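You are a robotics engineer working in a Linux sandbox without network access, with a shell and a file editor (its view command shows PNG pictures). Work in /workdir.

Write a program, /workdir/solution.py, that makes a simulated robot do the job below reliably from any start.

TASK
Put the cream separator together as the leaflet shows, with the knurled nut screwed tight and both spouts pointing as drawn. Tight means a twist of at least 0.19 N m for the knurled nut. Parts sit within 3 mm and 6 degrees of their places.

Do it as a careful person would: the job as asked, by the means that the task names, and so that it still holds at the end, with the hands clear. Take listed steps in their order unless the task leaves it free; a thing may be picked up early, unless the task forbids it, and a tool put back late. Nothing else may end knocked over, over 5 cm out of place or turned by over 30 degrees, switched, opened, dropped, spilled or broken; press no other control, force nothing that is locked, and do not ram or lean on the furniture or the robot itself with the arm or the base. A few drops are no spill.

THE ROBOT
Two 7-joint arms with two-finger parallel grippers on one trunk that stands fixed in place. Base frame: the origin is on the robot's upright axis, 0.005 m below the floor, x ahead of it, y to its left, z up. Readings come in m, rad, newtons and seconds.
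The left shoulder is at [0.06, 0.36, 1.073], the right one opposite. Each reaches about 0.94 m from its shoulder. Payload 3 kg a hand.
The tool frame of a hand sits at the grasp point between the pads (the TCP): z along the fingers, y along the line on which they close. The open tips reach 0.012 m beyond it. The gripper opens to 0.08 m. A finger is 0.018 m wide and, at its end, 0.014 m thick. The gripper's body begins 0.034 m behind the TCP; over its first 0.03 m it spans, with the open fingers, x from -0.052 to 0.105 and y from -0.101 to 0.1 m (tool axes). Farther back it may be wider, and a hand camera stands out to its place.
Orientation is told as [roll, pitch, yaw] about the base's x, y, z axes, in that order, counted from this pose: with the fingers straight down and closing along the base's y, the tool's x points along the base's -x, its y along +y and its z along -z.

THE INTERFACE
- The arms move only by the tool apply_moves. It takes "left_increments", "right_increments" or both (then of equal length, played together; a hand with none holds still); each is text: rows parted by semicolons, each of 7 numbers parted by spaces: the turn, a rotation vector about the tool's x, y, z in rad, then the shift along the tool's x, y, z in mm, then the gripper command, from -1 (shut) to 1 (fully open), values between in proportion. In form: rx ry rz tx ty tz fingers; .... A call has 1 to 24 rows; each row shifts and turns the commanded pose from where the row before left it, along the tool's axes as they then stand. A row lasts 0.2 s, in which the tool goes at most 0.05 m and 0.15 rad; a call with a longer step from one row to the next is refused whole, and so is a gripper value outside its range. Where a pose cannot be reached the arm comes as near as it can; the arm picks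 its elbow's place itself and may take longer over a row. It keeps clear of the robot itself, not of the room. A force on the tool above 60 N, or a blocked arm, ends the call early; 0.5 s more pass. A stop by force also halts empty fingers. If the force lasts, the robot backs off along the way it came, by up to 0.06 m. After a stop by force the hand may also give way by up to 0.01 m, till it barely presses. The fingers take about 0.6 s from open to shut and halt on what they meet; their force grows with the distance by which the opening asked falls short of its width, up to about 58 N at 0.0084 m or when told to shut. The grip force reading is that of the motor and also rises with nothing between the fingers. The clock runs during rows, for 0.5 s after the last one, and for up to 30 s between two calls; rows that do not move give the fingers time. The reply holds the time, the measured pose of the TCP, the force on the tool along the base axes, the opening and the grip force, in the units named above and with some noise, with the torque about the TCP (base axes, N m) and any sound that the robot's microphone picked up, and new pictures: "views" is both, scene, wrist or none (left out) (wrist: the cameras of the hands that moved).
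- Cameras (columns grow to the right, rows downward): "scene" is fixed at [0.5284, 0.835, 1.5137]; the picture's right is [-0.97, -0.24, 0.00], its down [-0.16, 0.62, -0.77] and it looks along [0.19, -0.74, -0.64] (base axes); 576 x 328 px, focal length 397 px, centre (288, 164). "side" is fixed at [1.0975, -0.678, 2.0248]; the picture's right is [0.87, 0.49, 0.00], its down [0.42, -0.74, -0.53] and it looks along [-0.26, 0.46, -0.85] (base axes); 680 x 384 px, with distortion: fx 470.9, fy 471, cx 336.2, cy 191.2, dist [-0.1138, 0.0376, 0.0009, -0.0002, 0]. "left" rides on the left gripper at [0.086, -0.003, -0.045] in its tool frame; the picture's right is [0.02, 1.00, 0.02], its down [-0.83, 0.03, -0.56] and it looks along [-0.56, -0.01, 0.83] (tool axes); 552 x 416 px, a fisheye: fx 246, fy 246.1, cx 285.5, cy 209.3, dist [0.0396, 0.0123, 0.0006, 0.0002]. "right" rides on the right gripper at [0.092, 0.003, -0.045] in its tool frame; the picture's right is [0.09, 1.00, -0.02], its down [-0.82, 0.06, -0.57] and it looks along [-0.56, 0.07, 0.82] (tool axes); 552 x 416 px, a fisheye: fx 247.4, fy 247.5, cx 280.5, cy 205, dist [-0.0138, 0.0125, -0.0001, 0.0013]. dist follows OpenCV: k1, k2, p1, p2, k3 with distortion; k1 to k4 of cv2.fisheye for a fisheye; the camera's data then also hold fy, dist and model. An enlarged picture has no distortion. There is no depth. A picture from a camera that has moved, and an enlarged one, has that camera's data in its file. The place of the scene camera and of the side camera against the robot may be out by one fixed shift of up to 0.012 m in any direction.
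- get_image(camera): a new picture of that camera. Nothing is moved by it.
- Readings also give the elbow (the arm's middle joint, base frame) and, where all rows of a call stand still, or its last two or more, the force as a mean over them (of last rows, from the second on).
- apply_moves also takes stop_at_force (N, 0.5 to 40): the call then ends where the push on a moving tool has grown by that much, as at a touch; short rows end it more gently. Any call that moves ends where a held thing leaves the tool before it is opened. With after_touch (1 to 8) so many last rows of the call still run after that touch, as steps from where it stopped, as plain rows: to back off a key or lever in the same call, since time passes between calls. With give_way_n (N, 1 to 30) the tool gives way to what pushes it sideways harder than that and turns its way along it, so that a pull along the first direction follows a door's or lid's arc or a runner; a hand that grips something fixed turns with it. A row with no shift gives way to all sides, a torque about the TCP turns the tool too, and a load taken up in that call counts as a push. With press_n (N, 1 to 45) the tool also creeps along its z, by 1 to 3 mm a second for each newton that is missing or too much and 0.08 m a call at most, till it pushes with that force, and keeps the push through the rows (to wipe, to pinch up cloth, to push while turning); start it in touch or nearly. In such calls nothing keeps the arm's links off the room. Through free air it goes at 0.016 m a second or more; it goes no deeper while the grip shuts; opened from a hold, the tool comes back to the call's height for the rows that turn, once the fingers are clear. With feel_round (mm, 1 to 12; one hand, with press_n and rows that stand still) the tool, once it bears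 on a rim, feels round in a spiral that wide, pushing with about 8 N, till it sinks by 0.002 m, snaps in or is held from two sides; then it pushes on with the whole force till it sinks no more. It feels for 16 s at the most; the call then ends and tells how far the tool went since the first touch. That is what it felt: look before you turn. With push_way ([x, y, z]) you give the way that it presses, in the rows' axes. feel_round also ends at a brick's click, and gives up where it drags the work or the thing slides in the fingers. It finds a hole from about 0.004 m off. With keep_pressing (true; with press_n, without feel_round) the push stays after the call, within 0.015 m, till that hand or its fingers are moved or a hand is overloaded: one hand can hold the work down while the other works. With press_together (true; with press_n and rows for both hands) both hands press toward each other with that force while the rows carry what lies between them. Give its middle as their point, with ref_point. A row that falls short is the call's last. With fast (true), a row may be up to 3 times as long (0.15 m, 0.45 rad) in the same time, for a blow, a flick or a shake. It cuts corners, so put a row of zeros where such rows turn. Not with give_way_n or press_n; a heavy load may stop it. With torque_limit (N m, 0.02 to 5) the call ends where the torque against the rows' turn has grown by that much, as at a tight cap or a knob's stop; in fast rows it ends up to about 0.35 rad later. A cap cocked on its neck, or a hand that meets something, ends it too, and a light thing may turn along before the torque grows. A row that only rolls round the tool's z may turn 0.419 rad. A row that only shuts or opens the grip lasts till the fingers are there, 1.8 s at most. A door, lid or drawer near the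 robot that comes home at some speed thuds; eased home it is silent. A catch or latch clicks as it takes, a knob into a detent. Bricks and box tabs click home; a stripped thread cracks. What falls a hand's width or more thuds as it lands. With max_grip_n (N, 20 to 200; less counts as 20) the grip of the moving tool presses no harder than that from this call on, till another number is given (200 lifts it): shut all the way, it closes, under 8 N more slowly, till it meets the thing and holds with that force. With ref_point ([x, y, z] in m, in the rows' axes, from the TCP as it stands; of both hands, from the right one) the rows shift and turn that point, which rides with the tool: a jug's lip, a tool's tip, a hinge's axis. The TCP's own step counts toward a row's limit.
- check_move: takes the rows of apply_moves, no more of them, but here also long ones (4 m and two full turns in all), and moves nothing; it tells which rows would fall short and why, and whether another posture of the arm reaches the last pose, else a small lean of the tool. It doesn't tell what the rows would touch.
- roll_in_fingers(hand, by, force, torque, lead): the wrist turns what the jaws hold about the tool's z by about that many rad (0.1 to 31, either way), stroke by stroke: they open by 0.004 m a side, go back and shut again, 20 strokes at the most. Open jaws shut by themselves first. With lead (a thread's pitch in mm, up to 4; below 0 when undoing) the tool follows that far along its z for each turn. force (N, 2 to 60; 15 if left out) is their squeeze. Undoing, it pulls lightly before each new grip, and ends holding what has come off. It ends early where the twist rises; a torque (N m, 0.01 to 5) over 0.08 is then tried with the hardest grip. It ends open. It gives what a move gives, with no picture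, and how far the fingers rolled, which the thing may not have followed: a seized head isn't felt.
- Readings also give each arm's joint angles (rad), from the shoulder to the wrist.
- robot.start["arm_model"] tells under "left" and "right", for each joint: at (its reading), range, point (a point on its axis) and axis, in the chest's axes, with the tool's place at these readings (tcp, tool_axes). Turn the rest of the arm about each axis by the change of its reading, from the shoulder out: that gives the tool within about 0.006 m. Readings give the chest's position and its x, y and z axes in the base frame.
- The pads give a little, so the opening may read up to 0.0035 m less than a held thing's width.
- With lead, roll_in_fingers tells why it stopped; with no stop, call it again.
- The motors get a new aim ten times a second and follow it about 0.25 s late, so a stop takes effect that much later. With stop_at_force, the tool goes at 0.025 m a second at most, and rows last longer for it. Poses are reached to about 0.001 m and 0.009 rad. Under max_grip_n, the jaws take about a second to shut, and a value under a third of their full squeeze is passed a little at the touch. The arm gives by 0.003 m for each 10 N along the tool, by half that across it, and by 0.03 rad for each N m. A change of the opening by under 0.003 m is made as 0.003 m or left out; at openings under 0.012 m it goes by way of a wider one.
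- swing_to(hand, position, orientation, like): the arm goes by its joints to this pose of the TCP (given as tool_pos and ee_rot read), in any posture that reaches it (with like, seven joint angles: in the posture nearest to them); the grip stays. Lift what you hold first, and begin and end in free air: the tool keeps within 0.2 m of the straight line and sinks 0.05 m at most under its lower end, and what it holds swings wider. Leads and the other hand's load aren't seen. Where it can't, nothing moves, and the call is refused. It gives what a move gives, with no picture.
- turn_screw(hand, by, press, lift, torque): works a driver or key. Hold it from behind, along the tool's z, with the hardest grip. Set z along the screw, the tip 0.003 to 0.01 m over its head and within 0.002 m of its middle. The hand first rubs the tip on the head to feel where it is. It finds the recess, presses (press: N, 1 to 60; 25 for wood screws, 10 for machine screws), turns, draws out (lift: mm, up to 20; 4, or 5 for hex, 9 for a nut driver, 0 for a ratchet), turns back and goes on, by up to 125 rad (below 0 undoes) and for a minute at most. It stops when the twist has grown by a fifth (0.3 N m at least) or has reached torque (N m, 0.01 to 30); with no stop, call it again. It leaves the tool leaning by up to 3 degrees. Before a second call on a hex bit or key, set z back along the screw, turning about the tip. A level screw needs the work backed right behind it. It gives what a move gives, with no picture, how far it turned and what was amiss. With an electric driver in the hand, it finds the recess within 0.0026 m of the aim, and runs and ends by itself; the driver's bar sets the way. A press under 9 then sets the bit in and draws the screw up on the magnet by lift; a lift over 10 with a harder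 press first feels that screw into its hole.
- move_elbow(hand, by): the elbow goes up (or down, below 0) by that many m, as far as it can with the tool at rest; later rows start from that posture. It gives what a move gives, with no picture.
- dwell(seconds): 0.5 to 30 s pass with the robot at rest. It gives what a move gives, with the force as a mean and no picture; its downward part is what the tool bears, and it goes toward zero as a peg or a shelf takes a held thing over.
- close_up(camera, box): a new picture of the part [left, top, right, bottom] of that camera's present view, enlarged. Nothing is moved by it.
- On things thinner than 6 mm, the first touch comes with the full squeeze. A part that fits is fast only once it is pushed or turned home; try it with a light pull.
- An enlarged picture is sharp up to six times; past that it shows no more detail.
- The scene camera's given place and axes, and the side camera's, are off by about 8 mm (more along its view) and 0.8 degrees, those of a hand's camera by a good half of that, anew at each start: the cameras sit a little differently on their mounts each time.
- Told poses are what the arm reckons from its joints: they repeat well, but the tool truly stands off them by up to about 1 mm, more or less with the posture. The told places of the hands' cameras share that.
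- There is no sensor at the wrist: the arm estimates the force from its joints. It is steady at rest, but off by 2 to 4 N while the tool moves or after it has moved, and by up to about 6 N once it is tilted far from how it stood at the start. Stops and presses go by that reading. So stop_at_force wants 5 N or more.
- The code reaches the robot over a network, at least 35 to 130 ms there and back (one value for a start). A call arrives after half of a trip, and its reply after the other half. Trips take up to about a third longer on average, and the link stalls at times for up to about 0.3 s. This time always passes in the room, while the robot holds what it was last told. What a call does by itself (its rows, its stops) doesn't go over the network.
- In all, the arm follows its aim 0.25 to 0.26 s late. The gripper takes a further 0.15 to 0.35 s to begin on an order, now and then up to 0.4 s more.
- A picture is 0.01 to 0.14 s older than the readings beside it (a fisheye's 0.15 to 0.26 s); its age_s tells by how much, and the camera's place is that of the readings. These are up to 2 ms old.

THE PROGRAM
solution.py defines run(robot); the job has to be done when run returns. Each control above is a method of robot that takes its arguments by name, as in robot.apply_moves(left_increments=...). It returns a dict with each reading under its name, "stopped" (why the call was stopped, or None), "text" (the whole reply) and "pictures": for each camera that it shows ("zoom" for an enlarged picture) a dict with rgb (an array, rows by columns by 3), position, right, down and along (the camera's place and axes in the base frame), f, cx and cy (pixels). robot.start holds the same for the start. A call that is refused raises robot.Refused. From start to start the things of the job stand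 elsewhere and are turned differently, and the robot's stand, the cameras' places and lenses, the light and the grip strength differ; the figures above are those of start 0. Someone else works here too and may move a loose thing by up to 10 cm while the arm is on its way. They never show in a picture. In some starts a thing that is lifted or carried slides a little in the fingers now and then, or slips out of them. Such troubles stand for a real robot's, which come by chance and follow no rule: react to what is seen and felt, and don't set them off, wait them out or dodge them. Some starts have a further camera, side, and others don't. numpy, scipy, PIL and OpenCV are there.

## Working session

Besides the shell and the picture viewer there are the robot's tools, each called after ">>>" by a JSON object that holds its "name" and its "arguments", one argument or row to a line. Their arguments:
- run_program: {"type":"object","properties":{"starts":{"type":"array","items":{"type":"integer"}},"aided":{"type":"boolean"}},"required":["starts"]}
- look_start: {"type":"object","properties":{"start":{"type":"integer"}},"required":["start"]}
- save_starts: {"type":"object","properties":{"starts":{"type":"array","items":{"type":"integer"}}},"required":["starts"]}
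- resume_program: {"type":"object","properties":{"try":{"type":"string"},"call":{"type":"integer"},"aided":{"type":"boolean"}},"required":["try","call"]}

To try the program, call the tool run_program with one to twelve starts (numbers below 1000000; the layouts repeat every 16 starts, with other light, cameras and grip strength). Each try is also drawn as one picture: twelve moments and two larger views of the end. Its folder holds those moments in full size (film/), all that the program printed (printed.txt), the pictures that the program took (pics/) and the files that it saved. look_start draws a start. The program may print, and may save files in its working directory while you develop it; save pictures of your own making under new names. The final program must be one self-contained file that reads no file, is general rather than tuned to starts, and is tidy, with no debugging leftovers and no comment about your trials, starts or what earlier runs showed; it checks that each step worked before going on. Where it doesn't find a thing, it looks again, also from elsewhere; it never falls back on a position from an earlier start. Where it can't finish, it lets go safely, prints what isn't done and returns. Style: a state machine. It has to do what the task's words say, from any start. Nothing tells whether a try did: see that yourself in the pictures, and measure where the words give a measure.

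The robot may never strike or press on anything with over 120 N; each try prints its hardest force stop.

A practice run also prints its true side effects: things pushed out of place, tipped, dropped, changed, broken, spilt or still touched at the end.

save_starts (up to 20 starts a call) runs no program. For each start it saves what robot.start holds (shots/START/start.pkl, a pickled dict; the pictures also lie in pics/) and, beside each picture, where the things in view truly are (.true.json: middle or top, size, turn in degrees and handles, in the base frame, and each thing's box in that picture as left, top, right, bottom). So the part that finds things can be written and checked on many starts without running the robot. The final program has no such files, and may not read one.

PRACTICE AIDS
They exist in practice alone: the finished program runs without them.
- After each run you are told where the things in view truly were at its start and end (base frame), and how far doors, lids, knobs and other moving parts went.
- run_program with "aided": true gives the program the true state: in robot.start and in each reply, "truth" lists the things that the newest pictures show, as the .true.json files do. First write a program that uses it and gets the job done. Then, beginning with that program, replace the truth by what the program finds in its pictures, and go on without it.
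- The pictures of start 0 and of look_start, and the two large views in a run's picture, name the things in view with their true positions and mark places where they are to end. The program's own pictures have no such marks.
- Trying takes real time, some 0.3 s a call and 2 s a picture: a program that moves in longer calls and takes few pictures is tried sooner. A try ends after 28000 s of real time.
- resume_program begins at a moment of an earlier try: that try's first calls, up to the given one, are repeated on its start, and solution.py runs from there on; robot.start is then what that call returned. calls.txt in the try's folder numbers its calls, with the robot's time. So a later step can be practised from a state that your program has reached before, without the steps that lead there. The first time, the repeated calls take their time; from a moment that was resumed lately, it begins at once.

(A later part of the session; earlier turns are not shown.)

```bash
cd /workdir/dev && cat src/30_vision.py
```

```text
# ---------------------------------------------------------------------------------------------
# Seeing
# ---------------------------------------------------------------------------------------------

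def sample(image, pixels):
    """The image's values at pixel places of any array shape; zero outside it."""
    flat = pixels.reshape(-1, 2)
    padded = np.zeros((-(-max(len(flat), 1) // 512) * 512, 2), np.float32)
    padded[:len(flat)] = flat
    values = cv2.remap(image, padded.reshape(-1, 512, 2), None, cv2.INTER_LINEAR)
    values = values.reshape(len(padded), -1)
    return values[:len(flat)].reshape(*pixels.shape[:-1], values.shape[1])


def camera_pose(picture):
    pose = shift(*picture["position"])
    axes = np.stack([picture["right"], picture["down"], picture["along"]], 1)
    pose[:3, :3] = Rotation.from_matrix(axes).as_matrix()
    return pose


def lens_pixels(lens, points):
    """Where points, given in the camera's frame, show in its picture."""
    x, y, z = points[..., 0], points[..., 1], points[..., 2]
    if lens.get("model") == "fisheye":
        off_axis = np.hypot(x, y) + 1e-9
        angle = np.arctan2(off_axis, z)
        gain = angle * np.polyval([*lens["dist"][::-1], 1.0], angle ** 2) / off_axis
    else:
        gain = 1 / np.maximum(z, 1e-3)
    return np.stack([lens["cx"] - 0.5 + lens["f"] * gain * x,
                     lens["cy"] - 0.5 + lens.get("fy", lens["f"]) * gain * y], -1)


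class View:
    """A hand camera's picture, with the poses of the camera (eye) and the tool."""

    def __init__(self, picture, tool, mount, opening):
        self.picture, self.tool, self.eye = picture, tool, tool @ mount
        self.gripper = finger_boxes(opening)
        self.blurred = {}

    @cached_property
    def gradient(self):
        image = cv2.GaussianBlur(np.sqrt(self.picture["rgb"].astype(np.float32) + 4), (0, 0), 1.1)
        return cv2.Sobel(image, -1, 1, 0) / 8, cv2.Sobel(image, -1, 0, 1) / 8

    @cached_property
    def grain(self):
        """The gradient below which an edge can't be told from noise."""
        across, down = self.gradient
        strength = np.sqrt((across ** 2 + down ** 2).sum(2))
        return 2.6 * np.quantile(np.append(strength[strength > 1e-3], 0.02), 0.35)

    @cached_property
    def edge_map(self):
        """Thinned edges, as the cosine and sine of twice their normal's angle."""
        across, down = self.gradient
        xx, xy, yy = (across ** 2).sum(2), (across * down).sum(2), (down ** 2).sum(2)
        spread = np.hypot(xx - yy, 2 * xy) + 1e-9
        strength = np.sqrt((xx + yy + spread) / 2)
        angle = np.arctan2(2 * xy, xx - yy) / 2
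        here = np.dstack(np.indices(strength.shape)[::-1])
        normal = np.dstack([np.cos(angle), np.sin(angle)])
        ridge = ((strength >= sample(strength, here + normal)[..., 0])
                 & (strength > sample(strength, here - normal)[..., 0]))
        weight = ridge * strength ** 4 / (strength ** 4 + self.grain ** 4) / spread
        return np.dstack([weight * (xx - yy), weight * 2 * xy]).astype(np.float32)

    @cached_property
    def colours(self):
        image = cv2.GaussianBlur(self.picture["rgb"].astype(np.float32), (0, 0), 1.0)
        red, green, blue = np.log(image + 6).transpose(2, 0, 1)
        masks = {"red": red - green > 0.45,
                 "blue": (blue - red > 0.4) & (blue - green > 0.15),
                 "yellow": (green - blue > 0.4) & (abs(red - green - 0.28) < 0.33)}
        plain = ~(masks["red"] | masks["blue"] | masks["yellow"])
        greenness = green - (red + blue) / 2
        table = np.quantile(np.append(greenness[plain], 0), 0.8)
        masks["grey"] = plain & (greenness < table - 0.08)
        masks["pale"] = (red > green) & ~masks["red"]
        return {name: mask.astype(np.float32) for name, mask in masks.items()}

    def pixels(self, points):
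        return lens_pixels(self.picture, apply(inverse(self.eye), points))

    def pixel_size(self, point):
        """The length that one pixel covers at a point."""
        ends = self.pixels(np.array([point, point + MM * self.eye[:3, 0]]))
        return MM / np.linalg.norm(ends[1] - ends[0])

    def shows(self, points):
        """Which points lie in the picture and aren't behind the gripper."""
        pixels = self.pixels(points)
        seen = ((pixels > 3) & (pixels < np.array(self.picture["rgb"].shape[1::-1]) - 4)).all(1)
        eye = place_of(inverse(self.tool) @ self.eye)
        rays = apply(inverse(self.tool), points) - eye + 1e-9
        for low, high in self.gripper:
            ends = np.stack([(low - eye - MM / 2) / rays, (high - eye + MM / 2) / rays])
            enters, leaves = ends.min(0).max(1), ends.max(0).min(1)
            seen &= ~((enters < leaves) & (enters < 1) & (leaves > 0))
        return seen

    def project_edges(self, points, tangents):
        pixels = self.pixels(points)
        along = unit(self.pixels(points + 1e-4 * tangents) - pixels)
        return pixels, np.stack([-along[..., 1], along[..., 0]], -1)

    def agreement(self, pixels, normals, blur):
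        """About 1 where the picture has an edge with that normal, about 0 elsewhere."""
        if blur not in self.blurred:
            self.blurred[blur] = cv2.GaussianBlur(self.edge_map, (0, 0), blur) * blur * 2.5
        found = sample(self.blurred[blur], pixels)
        x, y = normals[..., 0], normals[..., 1]
        return np.minimum(found[..., 0] * (x * x - y * y) + found[..., 1] * 2 * x * y, 1.0)

    def nearest_edges(self, pixels, normals, window):
        """Looks for an edge along each normal; gives whether there is one, and where."""
        offsets = steps(window + 0.5, 0.5)
        probes = pixels[:, None] + offsets[:, None] * normals[:, None]
        across, down = (sample(image, probes) for image in self.gradient)
        strength = np.linalg.norm(across * normals[:, None, :1] + down * normals[:, None, 1:], axis=2)
        whole = np.sqrt((across ** 2 + down ** 2).sum(2))[:, 1:-1]
        before, at, after = strength[:, :-2], strength[:, 1:-1], strength[:, 2:]
        peak = (at >= before) & (at > after) & (at > 0.7 * self.grain) & (at > 0.85 * whole)
        worth = peak * np.sqrt(at) * np.exp(-(offsets[1:-1] / window) ** 2)
        best = np.arange(len(pixels)), worth.argmax(1)
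        fine = 0.25 * (before - after)[best] / np.minimum((before - 2 * at + after)[best], -1e-9)
        return worth[best] > 0, pixels + normals * (offsets[best[1] + 1] + fine)[:, None]


def outline(view, body, others=()):
    """The body's edges that the view should show, as points and tangents in the base frame."""
    samples, eye = body.shape.samples, place_of(view.eye)
    points = apply(body.drawing, samples[:, :3])
    tangents = samples[:, 3:6] @ body.pose[:3, :3].T
    bulge = unit(np.cross(tangents, eye - points)) * samples[:, 6:] * body.size
    rounded = samples[:, 6] > 0
    points = np.vstack([points + bulge, (points - bulge)[rounded]])
    tangents = np.vstack([tangents, tangents[rounded]])
    seen = view.shows(points)
    for blocker in (body, *others):
        seen[seen] = ~blocker.hides(points[seen], eye)
    return points[seen], tangents[seen]


def rate(view, points, tangents, blur):
    """How well each of many outlines matches the picture."""
    scores = view.agreement(*view.project_edges(points, tangents), max(1, round(blur)))
    return scores.sum(1) / max(points.shape[1], 20)


def search(view, guesses, span, others=(), axes=np.eye(3)):
    """The best match among the guessed bodies, each shifted by up to span along two axes."""
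    pixel = view.pixel_size(guesses[0].middle)
    step = max(span / 14, 1.5 * pixel)
    best = guesses[0].at(guesses[0].pose, -1.0)
    for body in guesses:
        points, tangents = outline(view, body, others)
        moved = np.zeros(3)
        for reach, stride, skip in ((span, step, 2), (2 * step, max(step / 4, pixel), 1)):
            shifts = moved + grid(steps(reach, stride), steps(reach, stride)) @ axes.T
            ratings = rate(view, points[::skip] + shifts[:, None], tangents[::skip],
                           0.7 * stride / pixel)
            moved = shifts[ratings.argmax()]
        if ratings.max() > best.match:
            best = body.at(shift(*moved) @ body.pose, ratings.max())
    return best


def pair_edges(view, body, window, others=()):
    """Points of the body's drawing with the edge pixels found for them, and the edges' normals."""
    points, tangents = outline(view, body, others)
    pixels, normals = view.project_edges(points, tangents)
    found, pixels = view.nearest_edges(pixels, normals, window)
    return apply(inverse(body.drawing), points[found]), pixels[found], normals[found]


def misfit(view, eye, body, pairs):
    points, pixels, normals = pairs
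    shown = lens_pixels(view.picture, apply(inverse(eye) @ body.drawing, points))
    return ((shown - pixels) * normals).sum(1)


def solve(errors, values, leeway, tolerances=(2.0, 1.0, 0.7)):
    """Robust least squares on errors in pixels; each value is expected within its leeway of 0."""
    leeway = np.asarray(leeway, float)
    free = np.flatnonzero(leeway)
    values = np.array(values, float)
    for tolerance in tolerances:
        now = errors(values)
        slopes = np.stack([(errors(values + 1e-6 * np.eye(len(values))[i]) - now) / 1e-6
                           for i in free], 1) * leeway[free]
        weights = 0.3 / (1 + (now / tolerance) ** 2)
        normal = slopes.T @ (slopes * weights[:, None]) + np.eye(len(free))
        pull = slopes.T @ (now * weights) + values[free] / leeway[free]
        values[free] -= np.linalg.solve(normal, pull) * leeway[free]
    return values


def match_of(views, body, others=()):
    scores = np.concatenate([view.agreement(*view.project_edges(*outline(view, body, others)), 1)
                             for view in views])
    return scores.sum() / max(len(scores), 25)


def refine(views, body, leeway, others=(), windows=(4, 2.5, 2), frame=None):
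    """Fits a body's pose to the views; leeway limits its shift and turn along the frame's axes."""
    def posed(values):
        return body.at(moved_in(shift(*body.middle) if frame is None else frame, body.pose, values))

    def errors(values):
        return np.concatenate([misfit(view, view.eye, posed(values), pairs)
                               for view, pairs in zip(views, paired)])

    leeway = np.array(leeway, float)
    leeway[5] *= body.shape.period > 0 or frame is not None
    change = np.zeros(6)
    for window in windows:
        paired = [pair_edges(view, posed(change), window, others) for view in views]
        change = solve(errors, change, leeway)
    return body.at(posed(change).pose, match_of(views, posed(change), others))


def swarm(view, body, leeway, frame, others, draws):
    """The best few of many random poses round the body's, drawn ever more narrowly."""
    points, tangents = outline(view, body, others)
    points, tangents = apply(inverse(frame), points[::2]), tangents[::2] @ frame[:3, :3]
    moves = np.zeros((1, 6))
    for spread, blur, keep in ((1.2, 1.2, 40), (0.4, 0.8, 20), (0.15, 0.5, 10), (0.06, 0.3, 5)):
        count = 4000 // len(moves)
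        scatter = draws.laplace(size=(len(moves), count, 6)) * np.linspace(0, 1, count)[:, None] ** 0.3
        moves = (moves[:, None] + spread * scatter * leeway).reshape(-1, 6)
        turns = Rotation.from_rotvec(-moves[:, 3:]).as_matrix()
        ratings = rate(view, apply(frame, points @ turns + moves[:, None, :3]),
                       tangents @ turns @ frame[:3, :3].T, blur * MM / view.pixel_size(body.middle))
        ranking = np.argsort(0.005 * abs(moves / leeway).sum(1) - ratings)
        if count < len(moves):
            ranking = ranking[np.sort(np.unique(ranking // count, return_index=True)[1])]
        moves = moves[ranking[:keep]]
    return [body.at(moved_in(frame, body.pose, move)) for move in moves]


def hunt(view, body, leeway, frame, others=()):
    """Finds a body that may be shifted and turned any way, by about leeway in the frame."""
    draws = np.random.default_rng(0)
    for widening in (1, 2, 1):
        guesses = [body] + swarm(view, body, np.multiply(leeway, widening), frame, others, draws)
        body = best_of([refine([view], guess, leeway, others, (3, 2), frame) for guess in guesses], -1)
        if body.match > 0.7:
            break
    return body


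HELD_ACROSS = (0.0012, 0.0003, 0.0025, 0.01, 0.08, 0.01)
HELD_BY_WALL = (0.0015, 0.0005, 0.002, 0.025, 0.05, 0.06)
NEAR_ITS_SEAT = (0.0025, 0.0025, 0.003, 0.05, 0.05, 0.08)
ON_ITS_LEVEL = (0.01, 0.01, 0, 0, 0, 0.1)
UPRIGHT = (0.01, 0.01, 0.01, 0, 0, 0.1)


def best_of(bodies, least):
    """The body that matches best, or None where none matches that well."""
    return max((body for body in bodies if body.match > least), key=lambda body: body.match, default=None)


def stands_free(body, others):
    return all(np.linalg.norm((body.middle - other.middle)[:2]) > 0.7 * (body.radius + other.radius)
               for other in others if {body.shape, other.shape} != {PLUG, HOLDER})


def colour_share(view, body, shifts):
    """How much of the body's face has its colour, at each of many shifts."""
    face = circle(*body.shape.face)[:, :3]
    face = apply(body.drawing, face[::len(face) // 8])
    return sample(view.colours[body.shape.colour], view.pixels(face + shifts[:, None])).mean((1, 2))


def spun(body, angles):
    return [body.at(body.pose @ turn(z=angle)) for angle in angles]


def candidates(view, body, span, count, others=()):
    """The places within span of the body's pose where the picture looks most like it."""
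    step = 2.5 * view.pixel_size(body.middle)
    shifts = grid(steps(span, step), steps(span, step))
    shifts = shifts[colour_share(view, body, shifts) > 0.55]
    cells = np.floor(shifts[:, :2] / 0.12) @ [1, 1000]
    headings = np.arange(0, np.pi, 0.2) if body.shape is PLUG else [0.0]
    ratings = np.zeros((len(headings), len(shifts)))
    for (row, guess), cell in product(enumerate(spun(body, headings)), np.unique(cells)):
        inside = cells == cell
        centre = shifts[inside].mean(0)
        points, tangents = outline(view, guess.at(shift(*centre) @ guess.pose))
        skip = len(points) // 70 + 1
        ratings[row, inside] = rate(view, points[::skip] + shifts[inside, None] - centre,
                                    tangents[::skip], 2)
    found = []
    while len(found) < count and ratings.size and ratings.max() > 0.25:
        row, column = np.unravel_index(ratings.argmax(), ratings.shape)
        ratings[:, np.linalg.norm(shifts - shifts[column], axis=1) < 0.015] = 0
        guess = body.at(shift(*shifts[column]) @ body.pose @ turn(z=headings[row]))
        guess = search(view, [guess], 3 * step, others)
        if body.shape.period > np.pi:
            guess = best_heading([view], guess, np.pi)
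        found.append(refine([view], guess, (0.01, 0.01, 0.001, 0, 0, 0.1), others, (2.5, 2)))
    return found


def best_heading(views, body, span):
    """The body turned about its axis till what stands out of it matches best."""
    samples = body.shape.samples
    samples = samples[np.hypot(samples[:, 0], samples[:, 1]) > body.shape.radius + 1]

    def rating(guess):
        points, tangents = apply(guess.drawing, samples[:, :3]), samples[:, 3:6] @ guess.pose[:3, :3].T
        total = 0.0
        for view in views:
            pixels, normals = view.project_edges(points, tangents)
            total += view.agreement(pixels, normals, 2).mean()
            total += sample(view.colours[body.shape.colour], pixels).mean()
        return total

    return max(spun(body, steps(span, 0.015)), key=rating)


def drawn_direction(view, plan, colour):
    """The heading of the spout of that colour in the leaflet's view from above, or None."""
    points = np.vstack([apply(turn(z=0.011 * radius), circle(radius, 0)[:, :3]) for radius in range(94, 118)])
    weights = sample(view.colours[colour], view.pixels(apply(plan.drawing, points)))[:, 0]
    x, y, _ = weights @ unit(points)
    if 0.015 < weights.mean() < 0.06 and np.hypot(x, y) > 0.98 * weights.sum():
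        return np.arctan2(y, x)
    return None


def calibrate(sightings, mount, base):
    """Finds the camera's true seat on the hand, and the base's place and size with it.

    Each sighting is a view, with the base or the fingers as fitted to that view alone. Gives the
    mount, the base and the remaining error in pixels.
    """
    def model(values):
        fitted = Body(BASE, shift(*values[6:9]) @ base.pose, base.size * (1 + values[9]))
        return mount @ shift(*values[:3]) @ turn(*values[3:6]), fitted

    def errors(values):
        seat, fitted = model(values)
        return np.concatenate([
            misfit(view, view.tool @ seat, fitted if seen.shape is BASE else seen.at(view.tool), pairs)
            for (view, seen), pairs in zip(sightings, paired)])

    paired = [pair_edges(view, seen, 2) for view, seen in sightings]
    leeway = [0.003] * 3 + [0.005] * 3 + [0.01] * 3 + [0.05]
    values = solve(errors, np.zeros(10), leeway, (50, 10, 3, 3, 2))
    return *model(values), np.median(abs(errors(values)))
```

```bash
cd /workdir/dev && cat src/40_hand.py
```

```text
# ---------------------------------------------------------------------------------------------
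# Moving
# ---------------------------------------------------------------------------------------------

class Setback(Exception):
    """A step didn't work out."""


ARM_SPAN = 0.714                    # shoulder to wrist, just short of a stretched elbow
WRIST_BACK, WRIST_ASIDE = 0.207, 0.088      # the wrist's place, from the TCP
WIDE_OPEN = 0.08
PICTURE_AGE = 0.4                   # the arm has to stand still this long before a picture


def lean_and_yaw(tool):
    """Splits a tool pose into a turn about the upright and the lean that follows it."""
    axis = np.cross(-UP, tool[:3, 2])
    lean = unit(axis) * np.arctan2(np.linalg.norm(axis), -tool[2, 2])
    return lean, heading_of(turn(*-lean) @ tool @ FINGERS_DOWN)


def tool_pose(place, yaw=0.0, pitch=0.0):
    return standing(place, yaw) @ turn(y=pitch) @ FINGERS_DOWN


class Hand:
    def __init__(self, robot, side):
        self.robot, self.side = robot, side
        self.outward = 1 if side == "left" else -1
        self.read(robot.start)
        self.aim, self.jaw = self.pose, WIDE_OPEN
        self.lens = robot.start["pictures"][side]
        self.told_mount = self.mount = inverse(self.pose) @ camera_pose(self.lens)
        model = robot.start["arm_model"][side]
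        self.shoulder = np.add(robot.start["chest position"], model["point"][0])
        self.twist_range = np.sort(np.sign(model["axis"][6][2]) * np.array(model["range"][6]))
        self.rest = tool_pose((0.42, 0.52 * self.outward, 1.17))
        self.base = None            # the separator's base, as this arm measures it

    def read(self, reply):
        self.reply = reply
        self.pose = shift(*reply[f"{self.side}_tool_pos"])
        self.pose[:3, :3] = Rotation.from_euler("xyz", reply[f"{self.side}_ee_rot"]).as_matrix()
        self.pose = self.pose @ FINGERS_DOWN
        self.opening = reply[f"{self.side}_opening"]
        self.force = np.array(reply[f"{self.side}_wrist_force"])
        self.torque = np.array(reply[f"{self.side}_torque"])
        return reply

    def bearing(self, place):
        return np.arctan2(place[1] - self.shoulder[1], place[0] - self.shoulder[0])

    def twist(self, tool):
        """About how far the last joint is turned at a pose."""
        middle = self.twist_range.mean()
        return middle + wrapped(lean_and_yaw(tool)[1] - self.bearing(place_of(tool)) - middle)

    def spare_reach(self, tool):
        x, y, z = apply(inverse(tool), self.shoulder)
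        return ARM_SPAN - np.hypot(np.hypot(x, y) - WRIST_ASIDE, z + WRIST_BACK)

    def strain(self, tool):
        """0 for an easy pose, rising toward the arm's limits, and infinite beyond them."""
        reach = self.spare_reach(tool)
        twist = np.ptp(self.twist_range) / 2 - abs(self.twist(tool) - self.twist_range.mean()) - 0.2
        if reach < 0 or twist < 0:
            return np.inf
        return max(0, 1 - reach / 0.02) ** 2 + 0.5 * max(0, 1 - twist / 0.3)

    def way_to(self, goal):
        """Poses from here to the goal, turning the way that the last joint allows."""
        ends = [np.r_[place_of(tool), lean_and_yaw(tool)[0],
                      self.twist(tool) + self.bearing(place_of(tool))] for tool in (self.aim, goal)]
        change = ends[1] - ends[0]
        count = int(max(np.linalg.norm(change[:2]) / 0.025, np.linalg.norm(change[3:]) / 0.12)) + 2
        return [shift(*at[:3]) @ turn(*at[3:6]) @ turn(z=at[6]) @ FINGERS_DOWN
                for at in np.linspace(*ends, count)]

    def move(self, *goals, pace=0.045, spin=0.14, **options):
        """Goes through the poses in straight lines. Tells whether it did so without a stop."""
        poses = [self.aim]
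        for goal in goals:
            start, step = poses[-1], inverse(poses[-1]) @ goal
            count = int(max(np.linalg.norm(place_of(step)) / pace,
                            np.linalg.norm(turn_of(step)) / spin)) + 1
            poses += [between(start, goal, (i + 1) / count) for i in range(count)]
        for first in range(0, len(poses) - 1, 24):
            leg = poses[first:first + 25]
            rows = [[*turn_of(step), *place_of(step) / MM, 2 * self.jaw / WIDE_OPEN - 1]
                    for step in (inverse(a) @ b for a, b in zip(leg, leg[1:]))]
            text = "; ".join(" ".join(f"{value:.5f}" for value in row) for row in rows)
            self.read(self.robot.apply_moves(**{f"{self.side}_increments": text}, **options))
            if self.reply["stopped"] or "out of reach" in self.reply["text"]:
                self.aim = self.nearest_on(leg)
                return False
            self.aim = leg[-1]
        return True

    def nearest_on(self, poses):
        """Where along the poses a stopped move has left the commanded pose."""
        def gap(pose):
            miss = inverse(pose) @ self.pose
            return np.hypot(np.linalg.norm(place_of(miss)), 0.1 * np.linalg.norm(turn_of(miss)))

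        nearest = min((between(a, b, share) for a, b in zip(poses, poses[1:])
                       for share in np.linspace(0, 1, 21)), key=gap)
        return nearest if gap(nearest) < 0.004 else self.pose

    def settle(self, goal, point=(0, 0, 0), within=0.35 * MM, side=None):
        """Moves in free air till a point of the tool is where the goal pose has it.

        The joints stick in very short moves, so each try takes a run-up from above and aside.
        """
        if side is None:
            side = apply(turn(z=self.bearing(place_of(goal))), (0, 1, 0))
        run_up = shift(*0.004 * (side + UP)) @ goal
        for share in (1.0, 0.7, 0.7, 0.7, 0.0):
            if not self.move(run_up, run_up, goal, pace=0.02) and self.reply["stopped"]:
                raise Setback(f"the {self.side} arm was stopped on its way")
            error = apply(self.pose, point) - apply(goal, point)
            twist = turn_of(self.pose @ inverse(goal))
            twist *= abs(twist) > 0.007
            if np.linalg.norm(error * (1, 1, 0.5)) < within and not twist.any():
                break
            self.aim = nudged(self.aim, share * np.r_[error, twist], apply(goal, point))

    def feel_to(self, goal, force=6.0, pace=0.004):
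        """Goes to the goal gently. Tells whether it got there without touching anything."""
        return self.move(goal, pace=pace, stop_at_force=force)

    def press_down(self, force, **options):
        way = (self.aim[:3, :3].T @ -UP).tolist()
        self.move(*[self.aim] * 8, press_n=force, push_way=way, **options)
        self.aim = self.pose

    def rise(self, by):
        return self.feel_to(shift(z=by) @ self.aim, 25, 0.005)

    def set_jaw(self, opening, **options):
        self.jaw = float(np.clip(opening, 0, WIDE_OPEN))
        self.move(self.aim, **options)

    def viewpoint(self, target, distance, yaw, pitch, aside):
        """The tool pose from which the camera has the target that far ahead and aside."""
        tool = tool_pose((0, 0, 0), yaw, pitch)
        return shift(*(target - apply(tool @ self.mount, (aside, 0, distance)))) @ tool

    def look(self, target=None, radius=None):
        """A picture: the whole view, or an enlarged one of a ball round the target."""
        time.sleep(PICTURE_AGE)
        if target is None:
            picture = self.robot.get_image(camera=self.side)["pictures"][self.side]
        else:
            seen = apply(inverse(self.pose @ self.mount), target)
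            half = max(42, self.lens["f"] * np.arctan2(radius, np.linalg.norm(seen)))
            size = np.array(self.lens["rgb"].shape[1::-1])
            centre = np.clip(lens_pixels(self.lens, seen), half, size - half)
            box = [int(edge) for edge in (*(centre - half), *(centre + half))]
            picture = self.robot.close_up(camera=self.side, box=box)["pictures"]["zoom"]
        tool = camera_pose(picture) @ inverse(self.told_mount)
        return View(picture, tool, self.mount, self.opening)

    def hull(self, opening):
        """Points on the underside and the sides of the hand, in the tool frame."""
        camera = place_of(self.told_mount)
        boxes = finger_boxes(opening) + [
            ((-0.032, -0.035, -0.105), (0.06, 0.035, -0.078)),
            ((-0.053, -0.017, -0.08), (-0.03, 0.017, -0.044)),
            (camera + (-0.016, -0.015, -0.035), camera + (0.026, 0.015, 0.004)),
            ((-0.06, -0.09, -0.2), (0.06, 0.09, -0.105))]
        return np.vstack([grid(*(np.linspace(a, b, int((b - a) / spacing) + 2)
                                 for a, b, spacing in zip(low, high, (0.015, 0.012, 0.04))))
                          for low, high in boxes])

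    def forearm(self, tool):
        """Points under the wrist and the forearm, in the base frame."""
        toward = unit(apply(inverse(tool), self.shoulder) * (1, 1, 0))
        wrist = apply(tool, toward * WRIST_ASIDE - UP * WRIST_BACK)
        frame = standing(wrist, self.bearing(wrist)) @ turn(y=0.2)
        return apply(frame, grid(np.arange(-0.2, 0.05, 0.04), (-0.07, 0, 0.07), (-0.06,)))


def columns(body):
    """Upright columns that cover a body, as rows of x, y, radius and the height of the top."""
    shape = body.shape
    if tilt_of(body.pose) > 0.3:
        return [[*body.middle[:2], body.extent, body.middle[2] + body.extent]]
    spots = [(0, r, z) for r, z in shape.profile
             if not any(r2 >= r and z2 >= z and (r2, z2) != (r, z) for r2, z2 in shape.profile)]
    for low, high in shape.boxes:
        top = high[2] if shape is PLUG else high[2] + 10
        spots += [(x, high[1] + 2, top) for x in np.linspace(low[0] + 6, high[0] - 6, 5)]
    return [[*apply(body.drawing, (x, 0, z))[:2], r * body.size, apply(body.drawing, (x, 0, z))[2]]
            for x, r, z in spots]


def gaps(points, obstacles):
    """For each point and column: how far the point is beside it, and how far above it."""
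    beside = np.hypot(points[:, None, 0] - obstacles[:, 0], points[:, None, 1] - obstacles[:, 1])
    return beside - obstacles[:, 2], points[:, None, 2] - obstacles[:, 3]


def clearance(points, obstacles):
    return np.maximum(*gaps(points, obstacles)).min()


def body_points(body):
    """Points that span a body, in its own frame."""
    points = [circle(r, z)[::3, :3] for r, z in body.shape.profile]
    points += [grid(np.linspace(low[0], high[0], 5), (low[1], high[1]), (low[2] - 4,))
               for low, high in body.shape.boxes]
    return np.vstack(points) * body.size
```

```bash
cd /workdir/dev && sed -n 1,400p src/50_job.py
```

```text
# ---------------------------------------------------------------------------------------------
# The job
# ---------------------------------------------------------------------------------------------

@dataclass(eq=False)
class Step:
    """One picture of the leaflet. Heights are those of the part's foot, in mm over the table."""
    shape: Shape
    onto: Shape                     # the part that centres it
    seat: float
    clear: float                    # above this height it passes over all that is built


STEPS = [
    Step(BOWL, BASE, 72, 88),
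    Step(RING, BOWL, 80.4, 158),
    *(Step(DISC, BOWL, 82 + 4.35 * i, 146) for i in range(4)),
    Step(TOP_DISC, BOWL, 99.4, 146),
    Step(HOOD, BOWL, 84, 146),
    Step(NUT, BOWL, 134, 146),
    Step(MILK, BASE, 66, 146),
    Step(CREAM, MILK, 112, 146),
    Step(CHAMBER, CREAM, 142, 148),
    Step(FLOAT, CHAMBER, 155, 188),
    Step(TANK, CHAMBER, 182, 188),
    Step(PLUG, TANK, 186, 261),
]
SPINDLE_FLATS, RING_RELEASE, THREAD_START, TUBE_TOP = 84, 95, 139, 146
LEVELS = {DISC: 19, TOP_DISC: 19, RING: 19, NUT: 10, PLUG: 10, HOLDER: 10}  # on the drying board
ALL_LEVELS = np.array([0, 10, 19])
USUAL_TABLE = 0.74
SURVEY_SPOTS = [(0.6, 0.15), (0.86, 0.15), (0.86, 0.45), (0.6, 0.45)]       # mirrored on the right
BASE_VIEWS = [(0.34, 0, 0.3, 0), (0.21, 1.3, 0, 0), (0.3, 0.7, -0.3, 0), (0.2, 0.2, -0.15, 0.1),
              (0.18, 0, 0, 0), (0.2, -0.2, -0.15, -0.1), (0.3, -0.7, -0.3, 0), (0.21, -1.3, 0, 0)]
RING_LEAN = 0.5                     # keeps the hand off the bowl's tube when it lays the ring in
NUT_TORQUE, NUT_PITCH = 0.32, 1.5   # well over the 0.19 N m asked, as the torque reading is coarse
SEEN = 0.35                         # the least match that counts as having seen a thing
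SURE = 0.7                          # a match that needs no second look
MOST_SETBACKS = 8                   # in one step


@dataclass(eq=False)
class Grip:
    hand: Hand
    tool: np.ndarray                # the tool's pose when the jaws shut
    held: np.ndarray                # the part's pose in the tool frame
    opening: float                  # the jaws' opening on the way in
    width: float = 0.0              # their opening on the part; 0 while they don't hold it


class Assembly:
    """The state machine. Each state is a method that returns the next state."""

    def __init__(self, robot):
        self.robot = robot
        self.hands = [Hand(robot, "right"), Hand(robot, "left")]
        self.hand = self.hands[0]
        self.size, self.table = MM, USUAL_TABLE
        self.heading = 0.0          # of the base
        self.table_top = None       # the area between the parts, which is known to be table
        self.drawn = {}             # headings on the leaflet, counted from the base's
        self.todo = list(STEPS)
        self.built, self.loose, self.fixtures = [], [], []
        self.part = self.grip = self.goal = None
        self.setbacks, self.failed_grips = 0, []

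    def run(self):
        state = self.find_base
        while state:
            state = self.advance(state)

    def advance(self, state):
        try:
            return state()
        except (Setback, self.robot.Refused) as trouble:
            print(f"{state.__name__}: {trouble}")
            self.setbacks += 1
            if state == self.finish:
                return None
            return self.recover if self.setbacks <= MOST_SETBACKS else self.finish

    # ----- Helpers -----

    @property
    def step(self):
        return self.todo[0]

    @property
    def holding(self):
        return bool(self.grip and self.grip.width and self.hand.opening > 0.5 * self.grip.width)

    def obstacles(self, *without, floor=0.0):
        rows = [[0.7, 0.0, 2.0, self.table + floor]]
        inside = any(body.shape in (FLOAT, PLUG) and apart(body.pose, self.built[0].pose) < 0.01
                     for body in without)
        for body in self.loose if inside else self.built + self.loose:
            if body not in without:
                rows += columns(body)
        return np.array(rows + self.fixtures)

    def neighbours(self, body):
        return [other for other in self.built + self.loose
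                if other is not self.part and apart(other.pose, body.pose) < 0.2]

    def use(self, hand):
        """Makes this the working hand and gets the other one out of its way."""
        for other in self.hands:
            if other is not hand and apart(other.aim, other.rest) > 0.02:
                self.hand = other
                self.travel(other.rest)
        self.hand = hand

    def nearest_hand(self, place):
        return min(self.hands, key=lambda hand: np.linalg.norm(hand.shoulder - place)
                   - 0.05 * (hand is self.hand))

    def travel(self, goal):
        """Takes the hand to the goal, higher than any loose part and over all else in between."""
        hand = self.hand
        points = hand.hull(hand.opening)
        if self.holding:
            points = np.vstack([points, apply(self.grip.held, body_points(self.part))])
        obstacles = self.obstacles(floor=90 * self.size)
        way = hand.way_to(goal)
        heights = []
        for tool in way:
            beside, above = gaps(np.vstack([apply(tool, points), hand.forearm(tool)]), obstacles)
            heights.append(tool[2, 3] + max(0.0, 0.02 - above[beside < 0.02].min()))
        index = np.arange(len(way))
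        heights = (heights - 0.03 * np.maximum(abs(index[:, None] - index) - 1, 0)).max(1)
        way = [shift(z=z - tool[2, 3]) @ tool for tool, z in zip(way, heights)]
        if not hand.move(*way, goal):
            raise Setback(f"the {hand.side} arm was stopped on its way")

    def view_of(self, target, distance, radius, yaw=0.0, pitch=0.0, aside=0.0):
        """Goes to look at a target, from as near to the asked side as the arm reaches."""
        hand = self.hand
        ahead = hand.bearing(target)
        poses = [hand.viewpoint(target, distance, ahead + yaw * share, pitch - back, aside)
                 for share in (1, 0.7, 0.4, 0) for back in np.arange(0, 0.85 - 0.5 * share, 0.05)]
        hand.jaw = WIDE_OPEN
        self.travel(next((tool for tool in poses if hand.strain(tool) < 0.6), poses[-1]))
        return hand.look(target, radius)

    def tool_at(self, height):
        """The tool's pose with the held part on the separator's axis, its foot at that height."""
        return self.goal @ shift(z=height * self.size) @ inverse(self.grip.held)

    def foot_height(self):
        return ((self.hand.pose @ self.grip.held)[2, 3] - self.goal[2, 3]) / self.size

    # ----- Getting to know the scene -----

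    def find_base(self):
        self.use(self.hands[0])
        for y in (-0.05, -0.25, 0.12):
            spot = np.array([0.72, y + 0.01 * self.setbacks, self.table])
            view = self.view_of(spot, 0.52, 0.27, -0.4, 0.2)
            found = [body for size in np.arange(0.88, 1.13, 0.04) * MM
                     for body in candidates(view, Body(BASE, standing(spot), size), 0.3, 1)]
            best = best_of(found, 0.45)
            if best:
                self.built, self.size = [best], best.size
                return self.measure_base
        raise Setback("the separator's base wasn't found")

    def measure_base(self):
        """A hand views the base from several sides, and its own fingers, which calibrates it."""
        self.use(next(hand for hand in self.hands if hand.base is None))
        hand, base = self.hand, self.built[0]
        first = hand is self.hands[0]
        sightings = []
        for distance, yaw, pitch, aside in BASE_VIEWS:
            view = self.view_of(apply(base.drawing, UP * 55), distance, 0.025 + 0.25 * distance,
                                yaw + 0.05 * self.setbacks, pitch, aside)
            sizes = base.size * (1 + steps(0.08 if sightings else 0.12, 0.02))
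            seen = search(view, [Body(BASE, base.pose, size) for size in sizes], 0.025)
            seen = refine([view], seen, UPRIGHT)
            if seen.match > SEEN:
                base = seen if first and not sightings else base
                sightings.append((view, seen))
        views = [view for view, _ in sightings]
        if len(views) < len(BASE_VIEWS) - 2:
            raise Setback("the base wasn't seen well enough")
        hand.mount, base, _ = calibrate(sightings, hand.told_mount, base)
        mount, base, error = calibrate(sightings + self.see_fingers(), hand.told_mount, base)
        hand.mount = mount if error < 2 else hand.told_mount
        if error >= 2:
            raise Setback("the views of the base don't agree")
        hand.base = base
        if not first:
            return self.survey
        for view in views:
            view.eye = view.tool @ hand.mount
        bolts = best_heading(views, Body(BOLTS, base.pose, base.size), np.pi / 2)
        bolts = refine(views, bolts, (0.0005, 0.0005, 0.0005, 0, 0, 0.1))
        self.built, self.size = [base], base.size
        self.heading, self.table = heading_of(bolts.pose), base.pose[2, 3]
        return self.read_leaflet

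    def see_fingers(self):
        hand, sightings = self.hand, []
        for side in (-1, 1):
            view = hand.look(apply(hand.pose, (0, side * 0.05, -0.008)), 0.03)
            view.gripper = []
            seen = search(view, [Body(FINGERS, view.tool, MM)], 0.004, axes=view.eye[:3, :3])
            sightings.append((view, refine([view], seen, UPRIGHT)))
        return [(view, seen) for view, seen in sightings if seen.match > SEEN]

    def read_leaflet(self):
        """Finds the leaflet's view from above and reads the spouts' directions off it."""
        behind = standing(place_of(self.built[0].pose), self.heading)
        for y, yaw, pitch in ((-0.08, -0.3, 0), (0.0, 0.3, 0.2), (-0.2, -0.7, 0.2), (0.15, 0, -0.2)):
            sheet = behind @ shift(0.28, y, 0.04) @ turn(y=-np.pi / 3)
            view = self.view_of(place_of(sheet), 0.42, 0.16, yaw + 0.1 * self.setbacks, pitch)
            plan = best_of([body for size in np.arange(0.24, 0.35, 0.015) * MM
                            for body in candidates(view, Body(PLAN, sheet, size), 0.2, 1)], 0.25)
            if plan is None:
                continue
            view = self.view_of(plan.middle, 0.3, 0.05, yaw, pitch)
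            sizes = plan.size * (1 + steps(0.08, 0.02))
            plan = search(view, [Body(PLAN, plan.pose, size) for size in sizes], 0.012)
            plan = refine([view], plan, (0.01, 0.01, 0.01, 0.02, 0.05, 0.15), (), (5, 4, 2.5, 2))
            drawn = {shape: drawn_direction(view, plan, shape.colour) for shape in (MILK, CREAM)}
            if plan.match > SEEN and None not in drawn.values():
                self.drawn = {**drawn, PLUG: np.pi / 2}
                face = apply(plan.pose, grid(np.arange(0, 0.3, 0.05), np.arange(-0.04, 0.42, 0.04)))
                self.fixtures += [[x + 0.025, y, 0.04, z] for x, y, z in face]
                return self.measure_base
        raise Setback("the spouts' directions couldn't be read off the leaflet")

    def survey(self):
        """Looks the table over and notes where each loose part lies."""
        wanted = [step.shape for step in self.todo] + [HOLDER]
        found = []
        for hand in sorted(self.hands, key=lambda hand: hand is not self.hand):
            self.use(hand)
            for x, y in SURVEY_SPOTS:
                spot = np.array([x, y * hand.outward - 0.02, self.table])
                view = self.view_of(spot + UP * 0.03, 0.48, 0.21, -hand.bearing(spot), 1.04 - 1.15 * x)
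                for shape in dict.fromkeys(wanted):
                    guess = Body(shape, standing(spot + UP * LEVELS.get(shape, 0) * self.size), self.size)
                    found += candidates(view, guess, 0.22, wanted.count(shape) + 1, self.built)
        self.loose = []
        for body in sorted(found, key=lambda body: -body.match):
            if body.shape in wanted and body.match > SEEN and stands_free(body, self.loose + self.built):
                if body.match > SURE or self.confirm(body):
                    wanted.remove(body.shape)
                    self.loose.append(body)
        discs = [place_of(body.pose) for body in self.loose if body.shape is DISC]
        if self.table_top is None:
            if len(discs) < 2:
                raise Setback("the drying board wasn't found")
            row = np.median([np.arctan2(b[1] - a[1], b[0] - a[0])
                             for a, b in product(discs, discs) if b[1] > a[1]])
            self.table_top = Delaunay([body.middle[:2] for body in self.built + self.loose
                                       if body.match > 0.55 or body.shape in (BASE, DISC)])
            board = [apply(standing(disc, row), (0, -0.036, 0)) for disc in discs]
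            self.fixtures += [[x, y, 0.085, self.table + 0.004] for x, y, _ in board]
        return self.choose

    def confirm(self, body):
        """Takes a closer look at a doubtful find, from another side."""
        self.use(self.nearest_hand(body.middle))
        view = self.view_of(body.middle, 0.24 + body.extent, body.extent + 0.02, 0.7)
        others = self.neighbours(body)
        seen = refine([view], search(view, [body], 0.008, others), UPRIGHT, others)
        return seen.match > 0.48

    def look_for(self):
        """Looks for the part that is due: round its last place first, then all over the table."""
        shape = self.step.shape
        spots = [np.array([x, y * side, self.table]) for x, y in SURVEY_SPOTS for side in (-1, 1)]
        if self.part and self.part.shape is shape:
            spots.insert(0, np.array([*self.part.middle[:2], self.table]))
            self.loose = [body for body in self.loose if body is not self.part]
            if apart(self.part.pose, self.hand.base.pose) < 0.1 and self.seen_on_seat():
                return self.check
        for spot in sorted(spots, key=lambda spot: np.linalg.norm(spot - spots[0])):
            self.use(self.nearest_hand(spot))
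            view = self.view_of(spot + UP * 0.02, 0.42, 0.19, 0.5 * np.sin(2 * self.setbacks - 2), 0.25)
            found = [body for level in ALL_LEVELS * self.size for body in candidates(
                view, Body(shape, standing(spot + UP * level), self.size), 0.22, 5, self.built)]
            best = best_of([body for body in found if stands_free(body, self.loose + self.built)], 0.45)
            if best:
                self.part = best
                self.loose.append(best)
                return self.choose
        raise Setback(f"the {shape.name} wasn't found")

    def seen_on_seat(self):
        self.goal = standing(place_of(self.hand.base.pose), heading_of(self.part.pose))
        seated = self.part.at(self.goal @ shift(z=self.step.seat * self.size))
        seen = self.inspect(seated)
        return seen and seen.match > 0.45

    # ----- Taking a part -----

    def grips(self, hand, part):
        """Ways to take a standing part, each with a cost."""
        shape = part.shape
        opening = min(WIDE_OPEN, shape.grip_width * part.size + (0.012 if shape is RING else 0.016))
        fingers = shift(z=TIP) @ FINGERS_DOWN
        yaws = np.radians(np.arange(0, 360, 7.5))
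        if shape is PLUG:
            yaws = heading_of(part.pose) + yaws[::24]
        for yaw in yaws:
            centre = standing(apply(part.drawing, UP * shape.grip_z), yaw)
            if not shape.grip_radius:
                for lean in steps(shape.lean, 0.075):
                    height = TIP * np.cos(lean) + 0.008 * abs(np.sin(lean))
                    tool = centre @ shift(z=height) @ turn(y=lean) @ FINGERS_DOWN
                    yield 3 * abs(lean), Grip(hand, tool, inverse(tool) @ part.pose, opening)
                continue
            for side in (-1, 1):
                wall = centre @ shift(y=side * shape.grip_radius * part.size)
                if shape is RING:
                    held = inverse(wall @ turn(x=-side * RING_LEAN) @ fingers) @ part.pose
                    yield 0, Grip(hand, wall @ fingers, held, opening)
                elif not shape.period or abs(wrapped(yaw + side * np.pi / 2 - heading_of(part.pose))) > 0.55:
                    for lean in np.arange(0, 0.31, 0.05):
                        yield 12 * lean, Grip(hand, wall @ turn(x=-side * lean) @ fingers,
                                              inverse(wall @ fingers) @ part.pose, opening)

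    def plan_seating(self, grip):
        """What it costs to put the gripped part on, and the heading at which that is best done."""
        hand, step = grip.hand, self.step
        drawn = self.heading + self.drawn.get(step.shape, 0.0)
        options = []
        for off in np.radians(np.arange(-180, 180, 15)):
            axis = standing(place_of(hand.base.pose), drawn + off)
            tools = [axis @ shift(z=height * self.size) @ inverse(grip.held)
                     for height in (step.seat - 3, step.clear + 30)]
            cost = max(hand.strain(tool) for tool in tools)
            cost += 0.1 * abs(hand.twist(tools[0]) - hand.twist(grip.tool))
            if step.shape.period and abs(wrapped(off, step.shape.period)) > 0.01:
                cost += 3 + abs(wrapped(off, step.shape.period))
            options.append((cost, drawn + off))
        return min(options)

    def plan_grip(self, part, *ignored):
        """The best grip that has room, or None. One that can't reach the seat comes last."""
        obstacles = self.obstacles(part, *ignored)
        obstacles = obstacles[gaps(part.middle[None], obstacles)[0][0] < 0.35]
        options = [(cost + max(hand.strain(grip.tool), hand.strain(shift(z=0.12) @ grip.tool))
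                    + 0.2 * (hand is not self.hand), grip)
                   for hand in self.hands for cost, grip in self.grips(hand, part)]
        best, least = None, np.inf
        for cost, grip in sorted(options, key=lambda option: option[0]):
            if cost >= least:
                break
            points = np.vstack([apply(grip.tool, grip.hand.hull(grip.opening)), grip.hand.forearm(grip.tool)])
            room = clearance(points, obstacles)
            if room < 0.003:
                continue
            cost += 0.02 / min(room, 0.012) - 0.02 / 0.012
            cost += 2 * sum(np.linalg.norm(turn_of(inverse(tool) @ grip.tool)) < 0.5
                            for tool in self.failed_grips)
            if cost < least and part.shape is self.step.shape:
                cost += min(self.plan_seating(grip)[0], 8)
            if cost < least:
                best, least = grip, cost
        return best

    def choose(self):
        """Picks the next part and its grip; where there is no room, a neighbour to move away."""
        if not self.todo:
            return self.finish
        parts = [body for body in self.loose if body.shape is self.step.shape]
        if not parts:
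            return self.look_for
        parts.sort(key=lambda body: apart(body.pose, self.built[0].pose))
        in_the_way = (body for body in self.loose if body not in parts and body.shape is not HOLDER
                      and apart(body.pose, parts[0].pose) < 0.2 and self.plan_grip(parts[0], body))
        for part in chain(parts, in_the_way):
            self.part, self.grip = part, self.plan_grip(part)
            if self.grip:
                return self.approach
        raise Setback(f"the {self.step.shape.name} can't be reached")

    def approach(self):
        """Goes over the part and measures its place from two heights."""
        part, grip, hand = self.part, self.grip, self.grip.hand
        self.use(hand)
        hand.jaw = grip.opening
        levels = hand.base.pose[2, 3] + ALL_LEVELS * self.size
        others = self.neighbours(part)
        seen, views = part, []
        for go, height, span in ((self.travel, 0.08, 0.02), (hand.move, 0.02, 0.006)):
            go(shift(z=part.top + TIP + height - grip.tool[2, 3]) @ grip.tool)
            views.append(hand.look(seen.middle, 0.8 * part.extent + span + 0.005))
            seen = search(views[-1], spun(seen, steps(0.1 * bool(part.shape.period), 0.05)), span, others)
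            seen = refine(views[-1:], seen, UPRIGHT, others)
            if seen.match < SEEN:
                raise Setback(f"the {part.shape.name} is no longer where it was")
        seen = refine(views, seen, UPRIGHT, others)
        level = levels[abs(levels - seen.pose[2, 3]).argmin()]
        if abs(level - seen.pose[2, 3]) < 0.003:
            sight = seen.middle - place_of(views[-1].eye)
            seen.pose[:3, 3] += sight * (level - seen.pose[2, 3]) / sight[2]
```

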